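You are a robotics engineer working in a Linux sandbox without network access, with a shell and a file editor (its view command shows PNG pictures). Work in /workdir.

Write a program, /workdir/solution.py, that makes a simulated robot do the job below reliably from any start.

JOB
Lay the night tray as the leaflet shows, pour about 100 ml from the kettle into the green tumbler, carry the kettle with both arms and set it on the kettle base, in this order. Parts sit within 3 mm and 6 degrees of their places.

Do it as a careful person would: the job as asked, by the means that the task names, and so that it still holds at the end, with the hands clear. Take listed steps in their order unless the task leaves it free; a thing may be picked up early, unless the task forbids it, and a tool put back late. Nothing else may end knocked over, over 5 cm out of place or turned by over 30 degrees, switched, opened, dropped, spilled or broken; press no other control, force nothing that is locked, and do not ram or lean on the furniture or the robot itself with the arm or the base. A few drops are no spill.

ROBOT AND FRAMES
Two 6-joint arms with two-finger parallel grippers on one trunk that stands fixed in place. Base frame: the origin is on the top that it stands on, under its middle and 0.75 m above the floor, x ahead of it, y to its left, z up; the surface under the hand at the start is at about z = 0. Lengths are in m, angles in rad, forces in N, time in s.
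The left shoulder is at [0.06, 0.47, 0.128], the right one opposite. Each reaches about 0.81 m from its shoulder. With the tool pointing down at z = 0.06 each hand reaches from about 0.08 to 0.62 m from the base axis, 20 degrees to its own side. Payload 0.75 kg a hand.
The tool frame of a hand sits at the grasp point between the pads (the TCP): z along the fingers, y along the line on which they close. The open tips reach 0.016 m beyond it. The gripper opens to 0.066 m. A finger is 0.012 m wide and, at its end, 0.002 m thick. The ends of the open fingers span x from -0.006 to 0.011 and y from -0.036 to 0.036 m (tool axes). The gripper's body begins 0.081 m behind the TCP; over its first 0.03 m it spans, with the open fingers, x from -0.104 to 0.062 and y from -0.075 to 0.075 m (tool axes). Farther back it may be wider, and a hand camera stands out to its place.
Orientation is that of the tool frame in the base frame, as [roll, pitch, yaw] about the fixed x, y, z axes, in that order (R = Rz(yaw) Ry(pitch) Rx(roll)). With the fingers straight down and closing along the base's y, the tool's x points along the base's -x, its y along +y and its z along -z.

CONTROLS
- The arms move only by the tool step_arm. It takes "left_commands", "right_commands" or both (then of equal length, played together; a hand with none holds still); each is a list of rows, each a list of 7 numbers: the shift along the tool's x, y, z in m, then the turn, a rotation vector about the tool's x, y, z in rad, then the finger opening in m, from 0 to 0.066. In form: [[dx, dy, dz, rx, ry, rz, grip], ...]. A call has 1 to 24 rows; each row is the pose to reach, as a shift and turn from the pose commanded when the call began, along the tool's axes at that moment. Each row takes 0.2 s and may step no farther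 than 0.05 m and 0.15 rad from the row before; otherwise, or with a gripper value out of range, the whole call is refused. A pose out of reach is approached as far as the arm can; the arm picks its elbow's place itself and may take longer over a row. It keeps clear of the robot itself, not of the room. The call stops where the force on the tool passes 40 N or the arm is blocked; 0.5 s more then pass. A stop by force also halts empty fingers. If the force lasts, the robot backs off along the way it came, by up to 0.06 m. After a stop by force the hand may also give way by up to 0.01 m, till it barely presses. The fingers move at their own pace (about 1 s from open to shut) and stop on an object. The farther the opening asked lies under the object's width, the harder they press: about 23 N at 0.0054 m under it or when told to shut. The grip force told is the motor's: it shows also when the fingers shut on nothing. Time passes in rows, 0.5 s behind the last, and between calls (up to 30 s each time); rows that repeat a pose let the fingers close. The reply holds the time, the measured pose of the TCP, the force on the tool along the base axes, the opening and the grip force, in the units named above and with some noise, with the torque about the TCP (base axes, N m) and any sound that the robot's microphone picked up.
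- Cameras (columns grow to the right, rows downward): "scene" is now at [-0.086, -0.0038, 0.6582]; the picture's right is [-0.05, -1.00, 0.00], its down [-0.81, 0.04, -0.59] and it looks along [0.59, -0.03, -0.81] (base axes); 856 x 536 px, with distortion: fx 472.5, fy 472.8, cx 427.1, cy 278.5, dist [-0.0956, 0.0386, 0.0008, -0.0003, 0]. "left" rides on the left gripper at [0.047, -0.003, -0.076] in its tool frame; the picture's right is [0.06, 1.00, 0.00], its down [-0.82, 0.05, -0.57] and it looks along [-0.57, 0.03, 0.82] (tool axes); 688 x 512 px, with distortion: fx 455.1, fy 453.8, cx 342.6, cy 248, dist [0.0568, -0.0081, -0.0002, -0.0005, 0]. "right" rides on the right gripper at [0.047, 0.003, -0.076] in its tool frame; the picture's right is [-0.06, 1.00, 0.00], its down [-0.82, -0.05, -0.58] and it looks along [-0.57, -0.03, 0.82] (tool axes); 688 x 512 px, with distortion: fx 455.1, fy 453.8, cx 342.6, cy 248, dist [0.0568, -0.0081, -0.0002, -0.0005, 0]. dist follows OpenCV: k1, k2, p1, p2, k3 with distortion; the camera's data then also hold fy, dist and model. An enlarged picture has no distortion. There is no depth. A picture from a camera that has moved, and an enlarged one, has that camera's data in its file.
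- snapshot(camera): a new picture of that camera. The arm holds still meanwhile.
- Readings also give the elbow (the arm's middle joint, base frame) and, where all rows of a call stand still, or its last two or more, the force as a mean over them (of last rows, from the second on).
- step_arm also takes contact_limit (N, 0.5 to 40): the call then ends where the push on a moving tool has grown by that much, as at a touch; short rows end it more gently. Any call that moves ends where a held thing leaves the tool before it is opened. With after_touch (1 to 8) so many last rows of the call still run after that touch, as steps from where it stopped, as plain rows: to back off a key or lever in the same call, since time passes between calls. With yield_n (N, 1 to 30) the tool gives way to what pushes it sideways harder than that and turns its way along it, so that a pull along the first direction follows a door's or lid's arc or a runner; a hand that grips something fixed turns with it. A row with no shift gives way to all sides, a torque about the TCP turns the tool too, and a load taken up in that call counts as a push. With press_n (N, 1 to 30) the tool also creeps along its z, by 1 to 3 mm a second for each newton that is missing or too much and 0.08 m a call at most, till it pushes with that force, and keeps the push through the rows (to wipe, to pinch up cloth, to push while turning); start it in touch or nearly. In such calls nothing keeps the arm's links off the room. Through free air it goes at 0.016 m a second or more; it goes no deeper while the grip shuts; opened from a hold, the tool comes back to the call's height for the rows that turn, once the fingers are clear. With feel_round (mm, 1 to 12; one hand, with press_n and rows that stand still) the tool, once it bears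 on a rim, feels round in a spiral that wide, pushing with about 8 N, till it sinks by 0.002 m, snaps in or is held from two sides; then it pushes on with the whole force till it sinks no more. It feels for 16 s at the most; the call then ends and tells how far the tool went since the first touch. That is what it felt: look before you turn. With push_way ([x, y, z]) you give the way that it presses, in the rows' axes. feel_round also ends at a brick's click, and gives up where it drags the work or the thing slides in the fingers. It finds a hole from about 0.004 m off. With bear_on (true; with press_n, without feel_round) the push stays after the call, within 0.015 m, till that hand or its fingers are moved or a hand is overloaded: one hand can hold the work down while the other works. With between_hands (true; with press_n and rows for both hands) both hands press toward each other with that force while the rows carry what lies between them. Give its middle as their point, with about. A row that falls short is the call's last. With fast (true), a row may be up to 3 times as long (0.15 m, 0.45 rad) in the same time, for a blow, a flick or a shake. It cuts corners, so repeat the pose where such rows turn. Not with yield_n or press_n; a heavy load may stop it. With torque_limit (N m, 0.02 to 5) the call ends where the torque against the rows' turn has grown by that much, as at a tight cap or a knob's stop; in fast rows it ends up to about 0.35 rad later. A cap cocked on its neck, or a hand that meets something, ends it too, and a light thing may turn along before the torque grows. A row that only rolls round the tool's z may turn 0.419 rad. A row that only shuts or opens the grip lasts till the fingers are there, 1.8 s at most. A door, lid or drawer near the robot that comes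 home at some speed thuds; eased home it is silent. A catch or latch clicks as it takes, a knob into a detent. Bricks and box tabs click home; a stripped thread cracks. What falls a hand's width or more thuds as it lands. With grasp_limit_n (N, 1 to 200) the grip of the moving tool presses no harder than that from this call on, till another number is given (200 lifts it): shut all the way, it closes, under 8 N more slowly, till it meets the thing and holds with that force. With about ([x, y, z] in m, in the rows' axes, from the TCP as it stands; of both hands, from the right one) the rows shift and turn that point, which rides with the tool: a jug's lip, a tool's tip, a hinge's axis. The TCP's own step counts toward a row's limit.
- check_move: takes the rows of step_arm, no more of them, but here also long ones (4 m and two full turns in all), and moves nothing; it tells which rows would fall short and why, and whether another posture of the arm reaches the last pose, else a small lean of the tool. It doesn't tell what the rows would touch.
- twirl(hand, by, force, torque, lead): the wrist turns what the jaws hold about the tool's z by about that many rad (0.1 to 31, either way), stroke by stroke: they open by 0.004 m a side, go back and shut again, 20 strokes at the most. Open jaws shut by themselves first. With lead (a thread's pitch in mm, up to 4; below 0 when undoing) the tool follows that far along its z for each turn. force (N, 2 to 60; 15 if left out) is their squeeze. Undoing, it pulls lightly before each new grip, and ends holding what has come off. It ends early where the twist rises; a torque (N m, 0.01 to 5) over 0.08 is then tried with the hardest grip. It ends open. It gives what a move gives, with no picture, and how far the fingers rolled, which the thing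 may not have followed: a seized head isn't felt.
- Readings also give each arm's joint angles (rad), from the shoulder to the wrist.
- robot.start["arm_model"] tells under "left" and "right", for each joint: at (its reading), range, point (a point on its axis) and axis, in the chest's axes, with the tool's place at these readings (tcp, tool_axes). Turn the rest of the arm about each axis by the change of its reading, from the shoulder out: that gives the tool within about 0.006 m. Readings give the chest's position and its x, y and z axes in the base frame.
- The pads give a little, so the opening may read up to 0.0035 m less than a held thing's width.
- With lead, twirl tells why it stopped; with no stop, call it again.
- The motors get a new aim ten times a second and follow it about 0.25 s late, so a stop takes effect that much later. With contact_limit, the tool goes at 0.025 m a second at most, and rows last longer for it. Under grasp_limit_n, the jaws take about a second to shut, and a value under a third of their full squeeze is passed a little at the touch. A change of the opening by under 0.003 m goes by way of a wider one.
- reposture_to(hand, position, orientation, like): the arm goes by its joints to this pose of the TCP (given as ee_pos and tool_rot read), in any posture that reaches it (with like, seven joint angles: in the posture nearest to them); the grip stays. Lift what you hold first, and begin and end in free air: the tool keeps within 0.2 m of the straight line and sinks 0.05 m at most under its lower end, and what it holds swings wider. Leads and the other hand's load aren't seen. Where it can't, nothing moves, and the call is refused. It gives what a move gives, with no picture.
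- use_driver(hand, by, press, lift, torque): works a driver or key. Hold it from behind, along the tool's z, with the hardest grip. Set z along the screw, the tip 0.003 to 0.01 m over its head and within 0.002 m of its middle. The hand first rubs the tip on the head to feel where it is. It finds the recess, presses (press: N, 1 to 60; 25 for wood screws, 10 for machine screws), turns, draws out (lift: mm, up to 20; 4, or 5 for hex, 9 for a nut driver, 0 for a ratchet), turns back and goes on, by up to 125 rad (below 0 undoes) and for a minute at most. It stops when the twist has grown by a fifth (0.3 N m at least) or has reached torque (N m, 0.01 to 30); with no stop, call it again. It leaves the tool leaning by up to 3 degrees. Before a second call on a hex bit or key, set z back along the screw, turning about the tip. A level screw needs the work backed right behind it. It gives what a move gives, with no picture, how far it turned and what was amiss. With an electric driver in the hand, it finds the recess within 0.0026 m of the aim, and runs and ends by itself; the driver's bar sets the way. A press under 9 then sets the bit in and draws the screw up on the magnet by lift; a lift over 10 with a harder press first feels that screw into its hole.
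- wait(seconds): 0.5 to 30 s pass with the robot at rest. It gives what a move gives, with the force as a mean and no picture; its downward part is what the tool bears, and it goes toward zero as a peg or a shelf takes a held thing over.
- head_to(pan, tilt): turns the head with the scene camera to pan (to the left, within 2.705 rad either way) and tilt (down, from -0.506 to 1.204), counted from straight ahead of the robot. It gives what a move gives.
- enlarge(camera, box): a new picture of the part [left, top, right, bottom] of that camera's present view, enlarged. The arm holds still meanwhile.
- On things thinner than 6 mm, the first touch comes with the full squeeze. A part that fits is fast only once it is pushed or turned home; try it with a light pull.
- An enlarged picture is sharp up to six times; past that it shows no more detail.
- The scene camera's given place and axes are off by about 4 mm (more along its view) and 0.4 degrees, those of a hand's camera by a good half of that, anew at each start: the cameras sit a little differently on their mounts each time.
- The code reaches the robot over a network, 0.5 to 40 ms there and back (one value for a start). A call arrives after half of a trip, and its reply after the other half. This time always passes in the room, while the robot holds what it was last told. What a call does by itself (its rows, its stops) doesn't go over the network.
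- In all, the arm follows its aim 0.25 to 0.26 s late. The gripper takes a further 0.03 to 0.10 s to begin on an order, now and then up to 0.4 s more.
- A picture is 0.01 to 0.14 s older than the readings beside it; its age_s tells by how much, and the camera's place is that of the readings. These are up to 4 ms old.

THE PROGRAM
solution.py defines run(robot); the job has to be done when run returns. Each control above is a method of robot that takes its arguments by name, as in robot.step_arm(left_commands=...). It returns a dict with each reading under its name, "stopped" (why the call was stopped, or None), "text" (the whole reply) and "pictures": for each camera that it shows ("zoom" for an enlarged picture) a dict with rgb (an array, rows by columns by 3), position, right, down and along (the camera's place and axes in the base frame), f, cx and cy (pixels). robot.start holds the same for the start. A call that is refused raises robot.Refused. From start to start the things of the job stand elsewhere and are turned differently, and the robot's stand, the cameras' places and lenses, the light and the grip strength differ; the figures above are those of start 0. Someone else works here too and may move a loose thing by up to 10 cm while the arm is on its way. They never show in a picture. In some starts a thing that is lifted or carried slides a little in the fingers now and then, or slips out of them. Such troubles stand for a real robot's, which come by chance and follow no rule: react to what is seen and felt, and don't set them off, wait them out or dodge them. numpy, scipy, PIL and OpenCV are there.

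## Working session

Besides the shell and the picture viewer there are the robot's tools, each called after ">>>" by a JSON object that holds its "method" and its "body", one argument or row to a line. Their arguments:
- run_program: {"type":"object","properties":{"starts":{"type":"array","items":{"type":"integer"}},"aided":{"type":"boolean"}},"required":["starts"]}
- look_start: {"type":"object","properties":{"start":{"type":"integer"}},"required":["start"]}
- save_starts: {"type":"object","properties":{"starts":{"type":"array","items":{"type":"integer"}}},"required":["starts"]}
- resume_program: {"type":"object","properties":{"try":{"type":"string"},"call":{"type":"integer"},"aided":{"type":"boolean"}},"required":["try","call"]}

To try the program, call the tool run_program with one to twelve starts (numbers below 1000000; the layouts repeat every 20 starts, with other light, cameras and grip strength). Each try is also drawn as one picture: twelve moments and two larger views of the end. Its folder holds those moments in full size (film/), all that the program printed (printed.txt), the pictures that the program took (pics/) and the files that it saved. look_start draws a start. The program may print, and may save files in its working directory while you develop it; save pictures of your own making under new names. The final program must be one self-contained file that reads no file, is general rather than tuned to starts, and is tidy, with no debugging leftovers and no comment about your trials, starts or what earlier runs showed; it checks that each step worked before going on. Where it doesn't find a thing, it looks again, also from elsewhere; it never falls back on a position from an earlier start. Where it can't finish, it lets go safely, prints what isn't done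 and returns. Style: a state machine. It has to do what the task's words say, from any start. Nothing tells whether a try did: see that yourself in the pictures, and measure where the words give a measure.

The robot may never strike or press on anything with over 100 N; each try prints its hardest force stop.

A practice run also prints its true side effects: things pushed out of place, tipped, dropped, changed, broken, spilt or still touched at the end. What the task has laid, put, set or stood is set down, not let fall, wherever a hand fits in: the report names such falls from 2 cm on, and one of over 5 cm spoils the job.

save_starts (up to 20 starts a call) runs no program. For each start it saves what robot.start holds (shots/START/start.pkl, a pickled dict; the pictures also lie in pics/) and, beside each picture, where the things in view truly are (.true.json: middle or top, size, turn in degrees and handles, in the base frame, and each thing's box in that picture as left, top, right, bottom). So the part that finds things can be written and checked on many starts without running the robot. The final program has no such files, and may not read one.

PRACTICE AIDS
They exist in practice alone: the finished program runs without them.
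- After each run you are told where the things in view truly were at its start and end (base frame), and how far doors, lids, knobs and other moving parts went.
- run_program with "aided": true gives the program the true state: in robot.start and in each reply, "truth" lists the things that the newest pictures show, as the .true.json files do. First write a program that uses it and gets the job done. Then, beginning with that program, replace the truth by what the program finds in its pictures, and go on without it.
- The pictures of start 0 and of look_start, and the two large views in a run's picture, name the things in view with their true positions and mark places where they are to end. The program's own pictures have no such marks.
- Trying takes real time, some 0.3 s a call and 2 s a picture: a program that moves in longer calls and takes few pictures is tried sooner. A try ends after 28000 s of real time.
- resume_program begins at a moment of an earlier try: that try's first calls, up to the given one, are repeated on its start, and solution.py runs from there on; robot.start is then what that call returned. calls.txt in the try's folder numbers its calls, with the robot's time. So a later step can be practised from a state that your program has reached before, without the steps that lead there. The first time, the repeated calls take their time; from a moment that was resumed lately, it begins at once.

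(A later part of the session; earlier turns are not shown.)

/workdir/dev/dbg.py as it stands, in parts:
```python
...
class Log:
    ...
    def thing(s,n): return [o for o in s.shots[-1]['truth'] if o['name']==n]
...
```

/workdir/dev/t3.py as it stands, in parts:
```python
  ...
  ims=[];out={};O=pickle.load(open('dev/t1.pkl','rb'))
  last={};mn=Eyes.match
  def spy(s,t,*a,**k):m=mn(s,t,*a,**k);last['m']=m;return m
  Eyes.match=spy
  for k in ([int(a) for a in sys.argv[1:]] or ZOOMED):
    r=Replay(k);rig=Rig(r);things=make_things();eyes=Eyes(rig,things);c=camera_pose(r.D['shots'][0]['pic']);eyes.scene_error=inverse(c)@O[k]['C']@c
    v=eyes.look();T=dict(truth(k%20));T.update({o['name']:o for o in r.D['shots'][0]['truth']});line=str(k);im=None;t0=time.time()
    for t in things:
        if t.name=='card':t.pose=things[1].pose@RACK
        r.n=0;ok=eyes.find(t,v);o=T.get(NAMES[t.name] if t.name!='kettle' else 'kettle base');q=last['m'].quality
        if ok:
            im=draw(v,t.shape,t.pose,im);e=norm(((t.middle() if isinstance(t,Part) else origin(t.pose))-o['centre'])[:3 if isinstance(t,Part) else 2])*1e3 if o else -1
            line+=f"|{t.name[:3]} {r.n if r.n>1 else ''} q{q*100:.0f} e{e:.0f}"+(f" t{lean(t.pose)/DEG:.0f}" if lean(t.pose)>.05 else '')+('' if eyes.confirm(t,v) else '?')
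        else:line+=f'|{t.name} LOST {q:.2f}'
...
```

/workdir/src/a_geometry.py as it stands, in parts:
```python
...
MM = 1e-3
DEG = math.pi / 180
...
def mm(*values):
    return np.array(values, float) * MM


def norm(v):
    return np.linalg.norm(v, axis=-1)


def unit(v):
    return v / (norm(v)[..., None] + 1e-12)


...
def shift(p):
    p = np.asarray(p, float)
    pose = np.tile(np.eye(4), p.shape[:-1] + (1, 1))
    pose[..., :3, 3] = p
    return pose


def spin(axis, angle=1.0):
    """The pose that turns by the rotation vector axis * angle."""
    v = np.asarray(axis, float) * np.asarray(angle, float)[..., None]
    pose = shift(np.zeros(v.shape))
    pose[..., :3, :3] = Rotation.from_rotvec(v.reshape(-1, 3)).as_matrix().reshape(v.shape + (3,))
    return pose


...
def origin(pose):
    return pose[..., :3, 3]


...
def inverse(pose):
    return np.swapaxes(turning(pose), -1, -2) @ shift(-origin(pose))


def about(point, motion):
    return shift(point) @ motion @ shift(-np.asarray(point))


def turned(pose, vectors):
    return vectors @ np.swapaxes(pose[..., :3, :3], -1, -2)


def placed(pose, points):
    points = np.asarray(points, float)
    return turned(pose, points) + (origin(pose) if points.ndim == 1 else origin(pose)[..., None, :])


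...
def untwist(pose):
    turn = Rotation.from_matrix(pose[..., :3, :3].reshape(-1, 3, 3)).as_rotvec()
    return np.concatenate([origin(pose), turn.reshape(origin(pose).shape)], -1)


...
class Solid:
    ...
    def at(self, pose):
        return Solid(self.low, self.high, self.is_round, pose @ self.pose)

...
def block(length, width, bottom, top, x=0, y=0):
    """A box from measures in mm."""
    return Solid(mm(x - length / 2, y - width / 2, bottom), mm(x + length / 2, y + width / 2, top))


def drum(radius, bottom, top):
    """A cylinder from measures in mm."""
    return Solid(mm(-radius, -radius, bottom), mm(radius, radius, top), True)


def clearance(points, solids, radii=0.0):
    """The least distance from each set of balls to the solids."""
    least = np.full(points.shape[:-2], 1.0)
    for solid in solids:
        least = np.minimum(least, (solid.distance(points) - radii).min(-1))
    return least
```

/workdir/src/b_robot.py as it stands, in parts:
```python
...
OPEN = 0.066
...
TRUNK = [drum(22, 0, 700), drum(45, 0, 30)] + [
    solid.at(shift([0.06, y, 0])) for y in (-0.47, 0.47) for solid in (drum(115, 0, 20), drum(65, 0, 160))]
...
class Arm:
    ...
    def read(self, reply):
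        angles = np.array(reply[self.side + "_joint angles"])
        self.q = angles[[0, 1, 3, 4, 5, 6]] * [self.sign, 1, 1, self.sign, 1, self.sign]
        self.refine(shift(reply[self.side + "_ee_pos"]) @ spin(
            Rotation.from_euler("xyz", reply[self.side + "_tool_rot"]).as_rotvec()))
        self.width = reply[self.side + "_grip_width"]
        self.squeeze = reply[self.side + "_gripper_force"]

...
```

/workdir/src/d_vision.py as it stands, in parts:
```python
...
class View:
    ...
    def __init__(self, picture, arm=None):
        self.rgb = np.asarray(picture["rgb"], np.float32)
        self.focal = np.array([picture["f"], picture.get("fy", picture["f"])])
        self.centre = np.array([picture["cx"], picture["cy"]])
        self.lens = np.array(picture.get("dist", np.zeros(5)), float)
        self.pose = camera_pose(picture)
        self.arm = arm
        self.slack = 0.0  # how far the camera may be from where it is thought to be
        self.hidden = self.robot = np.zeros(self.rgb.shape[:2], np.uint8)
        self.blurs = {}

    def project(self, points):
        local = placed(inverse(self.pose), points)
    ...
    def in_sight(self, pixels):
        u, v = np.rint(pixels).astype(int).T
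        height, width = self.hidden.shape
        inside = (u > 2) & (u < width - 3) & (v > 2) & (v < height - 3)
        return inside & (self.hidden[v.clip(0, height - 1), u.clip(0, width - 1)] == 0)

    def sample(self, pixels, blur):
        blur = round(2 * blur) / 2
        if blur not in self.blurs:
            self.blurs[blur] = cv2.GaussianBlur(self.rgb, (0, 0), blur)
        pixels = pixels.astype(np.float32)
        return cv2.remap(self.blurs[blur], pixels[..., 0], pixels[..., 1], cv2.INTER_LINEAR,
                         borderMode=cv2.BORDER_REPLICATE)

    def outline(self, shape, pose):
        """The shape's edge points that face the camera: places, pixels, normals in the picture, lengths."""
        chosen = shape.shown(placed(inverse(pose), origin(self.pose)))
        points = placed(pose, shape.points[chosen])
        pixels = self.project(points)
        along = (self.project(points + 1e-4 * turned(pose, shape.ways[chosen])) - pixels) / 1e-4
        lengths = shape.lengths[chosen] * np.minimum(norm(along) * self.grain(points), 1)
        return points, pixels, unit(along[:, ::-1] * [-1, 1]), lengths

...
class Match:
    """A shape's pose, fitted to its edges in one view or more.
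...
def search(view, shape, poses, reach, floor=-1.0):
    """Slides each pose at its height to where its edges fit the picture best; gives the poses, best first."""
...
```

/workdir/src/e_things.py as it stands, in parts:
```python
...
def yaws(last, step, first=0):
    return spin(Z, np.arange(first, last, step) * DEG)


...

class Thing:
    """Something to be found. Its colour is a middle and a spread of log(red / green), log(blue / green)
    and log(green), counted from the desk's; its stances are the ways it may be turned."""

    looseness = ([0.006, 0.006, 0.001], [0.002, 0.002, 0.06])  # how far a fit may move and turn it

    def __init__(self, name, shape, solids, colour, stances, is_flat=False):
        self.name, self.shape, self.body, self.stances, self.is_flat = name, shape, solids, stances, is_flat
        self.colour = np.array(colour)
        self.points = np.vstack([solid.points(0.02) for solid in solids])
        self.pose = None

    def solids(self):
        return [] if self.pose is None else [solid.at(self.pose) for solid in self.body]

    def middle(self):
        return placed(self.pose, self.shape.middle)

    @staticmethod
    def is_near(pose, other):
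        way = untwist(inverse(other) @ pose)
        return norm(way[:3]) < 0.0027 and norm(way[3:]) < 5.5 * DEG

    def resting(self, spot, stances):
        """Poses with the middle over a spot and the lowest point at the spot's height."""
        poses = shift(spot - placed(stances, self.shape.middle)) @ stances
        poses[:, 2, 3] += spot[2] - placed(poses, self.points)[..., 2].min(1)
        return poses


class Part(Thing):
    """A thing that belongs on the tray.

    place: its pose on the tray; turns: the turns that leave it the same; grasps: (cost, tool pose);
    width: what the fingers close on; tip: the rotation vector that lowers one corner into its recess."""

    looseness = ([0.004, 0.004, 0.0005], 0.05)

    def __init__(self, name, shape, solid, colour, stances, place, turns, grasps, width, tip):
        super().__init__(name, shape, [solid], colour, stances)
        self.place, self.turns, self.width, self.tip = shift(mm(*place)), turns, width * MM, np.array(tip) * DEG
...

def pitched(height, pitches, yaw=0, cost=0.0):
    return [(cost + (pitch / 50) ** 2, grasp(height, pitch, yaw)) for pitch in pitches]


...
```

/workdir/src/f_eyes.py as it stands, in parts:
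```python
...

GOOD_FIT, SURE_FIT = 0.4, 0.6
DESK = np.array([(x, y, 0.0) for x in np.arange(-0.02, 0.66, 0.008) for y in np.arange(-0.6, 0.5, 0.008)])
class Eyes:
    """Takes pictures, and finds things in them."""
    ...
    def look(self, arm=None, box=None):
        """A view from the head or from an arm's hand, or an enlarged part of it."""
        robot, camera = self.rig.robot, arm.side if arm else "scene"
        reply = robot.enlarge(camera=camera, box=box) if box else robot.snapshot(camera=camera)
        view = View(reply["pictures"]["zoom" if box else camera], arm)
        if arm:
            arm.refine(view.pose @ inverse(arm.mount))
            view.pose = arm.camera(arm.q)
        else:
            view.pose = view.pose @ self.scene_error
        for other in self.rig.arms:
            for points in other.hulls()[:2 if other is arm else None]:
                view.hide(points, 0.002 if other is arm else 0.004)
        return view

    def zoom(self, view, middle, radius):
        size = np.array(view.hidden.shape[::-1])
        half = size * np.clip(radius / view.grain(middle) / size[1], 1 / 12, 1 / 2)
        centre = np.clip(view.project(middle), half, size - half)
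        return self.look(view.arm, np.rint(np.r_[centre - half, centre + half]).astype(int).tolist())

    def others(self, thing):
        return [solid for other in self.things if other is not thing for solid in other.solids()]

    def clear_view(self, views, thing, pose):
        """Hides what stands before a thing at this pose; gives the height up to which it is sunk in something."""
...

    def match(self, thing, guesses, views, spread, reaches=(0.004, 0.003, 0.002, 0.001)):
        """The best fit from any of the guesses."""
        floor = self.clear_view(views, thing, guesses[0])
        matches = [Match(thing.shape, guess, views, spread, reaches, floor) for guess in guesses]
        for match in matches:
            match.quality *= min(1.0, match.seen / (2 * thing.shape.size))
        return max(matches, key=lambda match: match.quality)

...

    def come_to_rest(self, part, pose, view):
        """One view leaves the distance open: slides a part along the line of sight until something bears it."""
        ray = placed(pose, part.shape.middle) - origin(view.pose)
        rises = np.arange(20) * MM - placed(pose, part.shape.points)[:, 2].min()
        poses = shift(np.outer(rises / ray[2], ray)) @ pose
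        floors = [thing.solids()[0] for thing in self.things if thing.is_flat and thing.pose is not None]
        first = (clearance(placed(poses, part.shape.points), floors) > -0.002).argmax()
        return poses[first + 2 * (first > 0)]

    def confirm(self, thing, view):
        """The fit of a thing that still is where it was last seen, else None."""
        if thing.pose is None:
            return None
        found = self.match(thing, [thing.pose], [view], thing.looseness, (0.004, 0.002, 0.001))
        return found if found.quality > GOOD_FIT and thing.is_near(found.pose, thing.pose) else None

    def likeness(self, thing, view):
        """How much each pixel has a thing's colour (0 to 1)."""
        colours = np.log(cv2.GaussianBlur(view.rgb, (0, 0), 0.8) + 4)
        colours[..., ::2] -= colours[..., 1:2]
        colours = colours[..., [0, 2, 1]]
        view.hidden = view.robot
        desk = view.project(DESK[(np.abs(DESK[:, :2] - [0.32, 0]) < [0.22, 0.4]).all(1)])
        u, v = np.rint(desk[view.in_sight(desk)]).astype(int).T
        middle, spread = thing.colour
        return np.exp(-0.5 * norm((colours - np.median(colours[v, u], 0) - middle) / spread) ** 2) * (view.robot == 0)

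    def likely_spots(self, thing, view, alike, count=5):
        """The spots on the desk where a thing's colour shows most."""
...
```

```bash
cd /workdir && python - <<'E'
s=open('src/e_things.py').read()
a=s.index('class Thing:');b=s.index('def pitched')
s=s[:a]+'''class Thing:
    """Something to be found; its stances are the ways it may be turned.

    Its coats are (lowest height in mm, tint, spread), from the bottom up. A tint is log(red / green),
    log(blue / green) and log(green), counted from the desk's."""

    looseness = ([0.006, 0.006, 0.001], [0.002, 0.002, 0.06])  # how far a fit may move and turn it

    def __init__(self, name, shape, solids, coats, stances, is_flat=False):
        self.name, self.shape, self.body, self.stances, self.is_flat = name, shape, solids, stances, is_flat
        self.coat_heights, self.tints, self.spreads = map(np.array, zip(*coats))
        self.points = np.vstack([solid.points(0.02) for solid in solids])
        self.pose = None

    def solids(self):
        return [] if self.pose is None else [solid.at(self.pose) for solid in self.body]

    def middle(self):
        return placed(self.pose, self.shape.middle)

    def likeness(self, tints, coat):
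        return np.exp(-0.5 * norm((tints - self.tints[coat]) / self.spreads[coat]) ** 2)

    def resting(self, spot, stances):
        """Poses on the desk with the middle over a spot."""
        return shift((spot - placed(stances, self.shape.middle)) * [1, 1, 0]) @ stances


class Part(Thing):
    """A thing that belongs on the tray.

    place: its pose on the tray; turns: the turns that leave it the same; grasps: (cost, tool pose);
    width: what the fingers close on; tip: the rotation vector that lowers one corner into its recess."""

    looseness = ([0.004, 0.004, 0.0005], 0.05)

    def __init__(self, name, shape, solid, coats, stances, place, turns, grasps, width, tip):
        super().__init__(name, shape, [solid], coats, stances)
        self.place, self.turns, self.width, self.tip = shift(mm(*place)), turns, width * MM, np.array(tip) * DEG
        self.grasp_costs, self.grasps = map(np.array, zip(*grasps))
        self.opening = min(OPEN, self.width + 0.017)
        self.is_round = solid.is_round

    def resting(self, spot, stances):
        """Poses with the middle over a spot and the lowest point at the spot's height."""
        poses = super().resting(spot, stances)
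        poses[:, 2, 3] += spot[2] - placed(poses, self.shape.points)[..., 2].min(1)
        return poses


def is_near(pose, other, distance=0.0027, angle=5.5 * DEG):
    way = untwist(inverse(other) @ pose)
    return (norm(way[..., :3]) < distance) & (norm(way[..., 3:]) < angle)


'''+s[b:]
a=s.index('    return [\n        Thing("leaflet"')
s=s[:a]+'''    honey = (0.3, -0.7, -0.25), (0.11, 0.3, 0.45)
    return [
        Thing("leaflet", LEAFLET_SHAPE, leaves, [(0, (-0.11, 0.22, 0.85), (0.06, 0.08, 0.3))], yaws(-50, 4, -130)),
        Thing("board", BOARD_SHAPE, [block(270, 150, 0, 8), block(84, 18, 0, 22, 85, 40)],
              [(0, (-0.38, 0.41, 0.4), (0.08, 0.08, 0.4))], yaws(0, 4, -180), True),
        Thing("tray", TRAY_SHAPE, [block(250, 120, 0, 15)], [(0, (0.07, -0.2, 0.67), (0.06, 0.09, 0.3))],
              yaws(360, 4), True),
        Thing("kettle", KETTLE_SHAPE, kettle_solids, [(0, (-0.03, 0.0, -1.2), (0.12, 0.25, 0.6))], yaws(360, 10)),
        Part("card holder", HOLDER_SHAPE, block(60, 24, 0, 30), [(0, (0.33, -0.1, -0.35), (0.11, 0.18, 0.6))],
             holder_stances, (50, -35, 5), yaws(360, 180),
             pitched(30, steep) + pitched(22, (-45, 45, -60, 60), cost=0.3), 24, (-9, 4, 0)),
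        Part("card", CARD_SHAPE, block(70, 2, 0, 60), [(0, (-0.15, 0.27, 0.45), (0.05, 0.07, 0.35))],
             yaws(-30, 5, -150), (50, -35, 18), yaws(360, 360), pitched(53, steep) + pitched(53, steep, 180), 2, (0, 0, 0)),
        Part("tin", TIN_SHAPE, block(45, 45, 0, 62),
             [(0, (0.02, -0.75, 0.2), (0.07, 0.22, 0.5)), (52, (-0.12, 0.24, 0.85), (0.06, 0.12, 0.45))],
             tin_stances, (8, 24, 5), yaws(360, 90),
             pitched(46, wide) + pitched(34, (-60, -45, 45, 60), cost=0.2), 45, (-5, 5, 0)),
        Part("honey jar", JAR_SHAPE, drum(20, 0, 45), [(0, *honey), (36, (0.04, -0.45, 0.6), (0.07, 0.16, 0.5))],
             round_stances, (85, 26, 5), yaws(360, 15),
             pitched(34, wide) + pitched(26, (-60, -45, 45, 60), cost=0.3), 40, (0, 8, 0)),
        Part("tumbler", TUMBLER_SHAPE, drum(29, 0, 110), [(0, (-0.4, -0.12, -0.05), (0.13, 0.17, 0.5))],
             round_stances, (-75, 0, 5), yaws(360, 15),
             pitched(88, steep) + pitched(62, (-75, -60, -45, 45, 60, 75), cost=0.3), 57, (0, 7, 0))]
'''
open('src/e_things.py','w').write(s)

s=open('src/d_vision.py').read()
s=s.replace('''        self.blurs = {}
''','''        self.blurs = {}
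        self.desk_tint = np.zeros(3)
''').replace('''    def outline(self''','''    def tints(self, pixels):
        red, green, blue = np.moveaxis(np.log(self.sample(pixels, 1.0) + 4), -1, 0)
        return np.stack([red - green, blue - green, green], -1) - self.desk_tint

    def outline(self''')
open('src/d_vision.py','w').write(s)

s=open('src/f_eyes.py').read()
s=s.replace("thing.is_near(","is_near(")
s=s.replace('''        return view

    def zoom''','''        return view

    def overview(self, arm=None):
        """A view that knows the desk's tint."""
        view = self.look(arm)
        pixels = view.project(DESK[(np.abs(DESK[:, :2] - [0.32, 0]) < [0.22, 0.4]).all(1)])
        view.desk_tint = np.median(view.tints(pixels[None, view.in_sight(pixels)])[0], 0)
        return view

    def zoom''')
s=s.replace('''        return self.look(view.arm, np.rint(np.r_[centre - half, centre + half]).astype(int).tolist())
''','''        enlarged = self.look(view.arm, np.rint(np.r_[centre - half, centre + half]).astype(int).tolist())
        enlarged.desk_tint = view.desk_tint
        return enlarged
''')
a=s.index('    def match(self');b=s.index('    def come_to_rest')
s=s[:a]+'''    def match(self, thing, guess, views, spread, reaches=(0.004, 0.003, 0.002, 0.001)):
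        found = Match(thing.shape, guess, views, spread, reaches, self.clear_view(views, thing, guess))
        found.quality *= min(1.0, found.seen / (2 * thing.shape.size))
        return found

    def match_near(self, thing, view, spot, reach, tries=8):
        """The best fit of a thing that rests within reach of a spot, judged by its edges and its colours."""
        poses, fits = thing.resting(spot * [1, 1, 0] + 0.004 * Z, thing.stances), []
        for guess in search(view, thing.shape, poses, reach, self.clear_view([view], thing, poses[0]))[:tries]:
            if isinstance(thing, Part):
                found = self.match(thing, guess, [view], ([0.005, 0.005, 0.002], 0.12))
                found.pose = self.come_to_rest(thing, found.pose, view)
            else:
                found = self.match(thing, guess, [view], thing.looseness, (0.012, 0.006, 0.003, 0.0015))
            found.worth = found.quality * (0.3 + self.colour_fit(thing, view, found.pose))
            fits.append(found)
        return max(fits, key=lambda found: found.worth)

    @staticmethod
    def colour_fit(thing, view, pose):
        """How well the colours at a pose suit a thing (0 to 1)."""
        outside = thing.points + 0.005 * unit(placed(inverse(pose), origin(view.pose)) - thing.points)
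        points = thing.points[clearance(outside[:, None], thing.body) > 0.001]
        pixels = view.project(placed(pose, 0.88 * points + 0.12 * thing.shape.middle))
        coats = np.searchsorted(thing.coat_heights[1:] * MM, points[:, 2])
        seen = view.in_sight(pixels)
        return thing.likeness(view.tints(pixels[None])[0], coats) @ seen / (seen.sum() + 1)

'''+s[b:]
a=s.index('    def likeness(self')
s=s[:a]+'''    def likely_spots(self, thing, view, coat, count=4):
        """The free spots on the desk over which one of a thing's colours shows most."""
        height, width = view.robot.shape
        alike = thing.likeness(view.tints(np.dstack(np.meshgrid(range(width), range(height)))), coat) * (view.robot == 0)
        eye, spots = origin(view.pose), DESK + thing.shape.middle[2] * Z
        alike = cv2.GaussianBlur(alike, (0, 0), 0.3 * thing.shape.size * view.focal[0] / eye[2])
        pixels = view.project(spots)
        u, v = np.rint(pixels).astype(int).clip(0, [width - 1, height - 1]).T
        view.hidden = view.robot
        sight_lines = spots[:, None] + unit(eye - spots)[:, None] * np.arange(0, 0.25, 0.04)[:, None]
        scores = alike[v, u] * view.in_sight(pixels) * (clearance(sight_lines, self.others(thing) + TRUNK[2:]) > 0)
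        scores[clearance(DESK[:, None] + 0.012 * Z, self.others(thing)) < 0.002] *= 0.3
        found = []
        while len(found) < count and scores.max() > 0.02:
            found.append(DESK[scores.argmax()])
            scores[norm(DESK - found[-1]) < thing.shape.size] = 0
        return found

    def candidates(self, thing, view):
        """Places where the view seems to show a thing, the likeliest first."""
        spots = [spot for coat in range(len(thing.tints)) for spot in self.likely_spots(thing, view, coat)]
        fits = [self.match_near(thing, view, spot, 0.7 * thing.shape.size, 4) for spot in spots]
        middles = []
        for found in sorted(fits, key=lambda found: -found.worth):
            middle = placed(found.pose, thing.shape.middle)
            if all(norm(middle - other) > 0.02 for other in middles):
                middles.append(middle)
        return middles[:3]

    def find(self, thing, view):
        """Measures a thing in enlarged pictures: first where it was, then wherever the view seems to show it."""
        radius, best = thing.shape.size + 0.025, None
        if thing.pose is not None:
            best = self.confirm(thing, self.zoom(view, thing.middle(), radius))
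        if not best:
            thing.pose, fits = None, []
            for middle in self.candidates(thing, view):
                fits.append(self.match_near(thing, self.zoom(view, middle, radius), middle, 0.025))
                if fits[-1].worth > SURE_WORTH:
                    break
            best = max((found for found in fits if found.quality > GOOD_FIT), key=lambda found: found.worth, default=None)
        if best:
            thing.pose = best.pose
        return bool(best)
'''
s=s.replace("self.match(thing, [thing.pose], [view]","self.match(thing, thing.pose, [view]").replace("GOOD_FIT, SURE_FIT = 0.4, 0.6","GOOD_FIT, SURE_WORTH = 0.4, 0.42")
open('src/f_eyes.py','w').write(s)
s=open('dev/t3.py').read()
s=s.replace("last={};mn=Eyes.match\n","last={};mn=Eyes.match_near\n").replace("last['m']=m;return m\n  Eyes.match=spy","last.setdefault('m',[]).append(m);return m\n  Eyes.match_near=spy").replace("v=eyes.look()","v=eyes.overview()")
s=s.replace("r.n=0;ok","r.n=0;last['m']=[];ok").replace("q=last['m'].quality","q=' '.join(f'{m.quality*100:.0f}/{m.worth*100:.0f}' for m in last['m'][-r.n:])").replace("{r.n if r.n>1 else ''} q{q*100:.0f}","{q}").replace("{q:.2f}","{q}")
open('dev/t3.py','w').write(s)
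E
python dev/t3.py
```

```text
20|lea 77/75 e3|boa 73/77 e1|tra 82/74 e0|ket 49/35 29/22 27/23 e4|car 82/59 e1|car  e2|tin 82/80 e1|hon 75/42 e1|tum 75/44 e1 14
21|lea 77/76 e2|boa 71/66 e0|tra 84/76 e0|ket 52/36 29/22 26/16 e2|car 80/50 e2|car  e1|tin 78/54 e1|hon 76/56 e2|tum 53/40 54/40 37/11 e2 t88 15
22|lea 86/81 e1|boa 56/50 e1|tra 84/85 e0|ket 53/34 28/20 28/21 e2|car 83/52 e1|car  e1|tin 71/52 e1 t11|hon 75/53 e1|tum 77/47 e1 16
23|lea 84/82 e1|boa 58/52 e1|tra 84/85 e0|ket 52/34 23/19 25/17 e2|car 80/55 e3|car  e2|tin 72/63 e1|hon 68/34 17/9 35/12 e2 t14|tum 78/46 e1 16
24|lea 75/73 e1|boa 78/84 e1|tra 81/78 e0|ket 50/35 34/19 17/13 e3?|car 80/58 e1|car  e1|tin 63/66 e2 t9|hon 74/62 e0|tum 72/41 26/15 e1 17
25|lea 79/73 e2|boa 65/69 e1|tra 85/81 e0|ket 50/34 26/21 28/18 e2|car 83/58 e1|car  e2?|tin 76/63 e1|hon 75/54 e2|tum 81/45 e1 16
26|lea 80/79 e2|boa 62/61 e0|tra 83/81 e0|ket 53/36 22/17 23/15 e2?|car 79/58 e1|car  e1|tin 75/79 e1|hon 76/60 e1|tum 85/41 e0 14
27|lea 74/72 e2|boa 68/68 e2|tra 82/77 e0|ket 49/34 24/17 23/17 e4|car 82/44 e3|car  e2|tin 80/77 e2|hon 75/55 e3 t10|tum 77/36 e1 t10 14
28|lea 76/74 e2|boa 71/76 e1|tra 84/85 e0|ket 54/35 26/20 27/18 e2|car 79/53 e3|car  e2|tin 76/70 e2|hon 77/57 e1|tum 44/35 45/37 e4 t89? 14
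30|lea 80/78 e5|boa 69/71 e-1|tra 83/77 e0|ket 52/36 21/17 21/15 e4|car 76/55 e3 t23|car  e3?|tin 83/76 e2|hon 78/59 e1|tum 84/51 e3 15
31|lea 83/83 e4|boa 60/61 e2|tra 80/77 e0|kettle LOST 18/14 18/11 19/15|car 67/35 55/25 16/5 e2|car  e2|tin 79/71 e1|hon 70/53 e1|tum 60/44 e5 t92 14
32|lea 85/85 e2|boa 66/73 e1|tra 79/71 e0|ket 52/36 24/19 23/16 e2|car 82/38 35/12 e1|car  e1|tin 74/62 e1?|hon 76/60 e1|tum 79/38 e0 13
33|lea 84/83 e3|boa 64/71 e2|tra 85/82 e0|ket 52/35 23/15 21/16 e2?|car 82/68 e2 t9|car  e4?|tin 84/79 e1|hon 76/59 e4|tum 50/36 51/37 e3 t88? 11
35|lea 81/78 e2|boa 54/56 e1|tra 85/88 e0|ket 51/34 16/13 24/12 e2|car 76/46 e2 t4?|car  e1|tin 76/74 e0 t14|hon 72/60 e0|tum 76/44 e0 14
36|lea 84/68 e6|boa 55/50 e3|tra 83/72 e0|ket 50/32 29/26 24/17 e5|car 84/55 e1|car  e4|tin 60/42 e8 t22|hon 77/53 e2|tum 69/39 27/19 e1 16
37|lea 73/72 e2|boa 77/89 e-1|tra 79/70 e0|ket 51/36 23/16 19/15 e3?|car 81/54 e1|car  e1|tin 80/78 e0|hon 74/37 33/17 18/9 e2 t92|tum 76/33 e1 15
39|lea 78/75 e1|boa 70/70 e-1|tra 82/85 e0|ket 53/34 24/18 24/17 e1|car 78/53 e2|car  e1|tin 56/37 34/10 0/0 e3 t88|hon 77/64 e1|tum 81/44 e0 17
```

```bash
cd /workdir && python - <<'E'
s=open('src/f_eyes.py').read()
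a=s.index('    def match_near(self');b=s.index('    @staticmethod\n    def colour_fit')
s=s[:a]+'''    def match_near(self, thing, view, spot, reach, tries=8):
        """The best fit of a thing that rests within reach of a spot."""
        poses = thing.resting(spot * [1, 1, 0] + 0.004 * Z, thing.stances)
        guesses = search(view, thing.shape, poses, reach, self.clear_view([view], thing, poses[0]))
        return self.best_of(thing, view, guesses[:tries])

    def best_of(self, thing, view, guesses):
        """The best fit from any of the guesses, judged by edges and colours."""
        fits = []
        for guess in guesses:
            if isinstance(thing, Part):
                found = self.match(thing, guess, [view], ([0.005, 0.005, 0.002], 0.12))
                found.pose = self.come_to_rest(thing, found.pose, view)
            else:
                found = self.match(thing, guess, [view], thing.looseness, (0.012, 0.006, 0.003, 0.0015))
            found.worth = found.quality * (0.3 + self.colour_fit(thing, view, found.pose))
            fits.append(found)
        return max(fits, key=lambda found: found.worth)

    def measure(self, thing, view, spot):
        """Like match_near, and tries whether a part rather leans a little."""
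        found = self.match_near(thing, view, spot, 0.025)
        if isinstance(thing, Part) and found.quality > 0.7 * GOOD_FIT:
            nudges = about(thing.shape.middle, spin([0 * X, X, -X, Y, -Y], 9 * DEG))
            found = self.best_of(thing, view, found.pose @ nudges)
        return found

'''+s[b:]
s=s.replace("fits.append(self.match_near(thing, self.zoom(view, middle, radius), middle, 0.025))","fits.append(self.measure(thing, self.zoom(view, middle, radius), middle))").replace("coat, count=4","coat, count=6").replace("0.4, 0.42","0.4, 0.31")
open('src/f_eyes.py','w').write(s)
E
sed -i 's/Eyes.match_near/Eyes.measure/g' dev/t3.py; python dev/t3.py | cut -d'|' -f1,5-
```

```text
20|ket 49/35 e4|car 82/59 e1|car  e2|tin 83/81 e1|hon 75/43 e1|tum 76/43 e1 20
21|ket 52/36 e2|car 80/49 e2|car  e1|tin 77/53 e1|hon 77/57 e2|tum 59/44 e2 t89 17
22|ket 53/34 e2|car 83/52 e1|car  e1|tin 73/53 e1 t11|hon 76/54 e1|tum 78/48 e1 21
23|ket 52/34 e2|car 80/55 e3|car  e2|tin 72/63 e2|hon 69/35 e2 t14|tum 79/46 e1 18
24|ket 50/35 e3?|car 80/58 e1|car  e1|tin 69/72 e2 t10|hon 75/63 e0|tum 71/41 e1 20
25|ket 50/34 e2|car 83/58 e1|car  e2?|tin 77/65 e1|hon 77/56 e2|tum 82/45 e1 18
26|ket 53/36 e2?|car 80/59 e1|car  e1|tin 75/80 e1|hon 76/60 e1|tum 85/41 e0 15
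27|ket 49/34 e4|car 82/44 e3|car  e2|tin 82/78 e2|hon 75/55 e3 t10|tum 81/38 e1 t10 17
28|ket 54/35 e2|car 80/54 e3|car  e2|tin 78/71 e2|hon 78/57 e1|tum 47/37 e3 t91 18
30|ket 52/36 e4|car 78/57 e3 t23|car  e3?|tin 84/77 e2|hon 78/60 e1|tum 84/51 e3 17
31|ket 51/34 e2?|car 77/34 e1 t10|car  e2|tin 79/70 e1|hon 73/54 e1|tum 61/45 e4 t91? 15
32|ket 52/36 e2|car 83/39 e1|car  e1|tin 76/64 e1?|hon 78/61 e1|tum 80/39 e0 18
33|ket 52/35 e2?|car 81/68 e2 t9|car  e4?|tin 84/79 e1|hon 77/60 e4|tum 61/45 e3 t88 14
35|ket 51/34 e2|car 81/54 e1|car  e1|tin 78/76 e0 t14|hon 74/61 e0|tum 76/43 e0 14
36|ket 50/33 e4|car 83/55 e1|car  e4|tin 62/43 e8 t22|hon 77/53 e2|tum 69/39 e1 13
37|ket 50/36 e3|car 82/54 e1|car  e1|tin 81/78 e0|hon 74/37 e2 t92|tum 76/34 e1 18
39|ket 53/34 e1|car 79/53 e2|car  e1|tin 59/39 e2 t89|hon 77/65 e1|tum 82/47 e0 17
```

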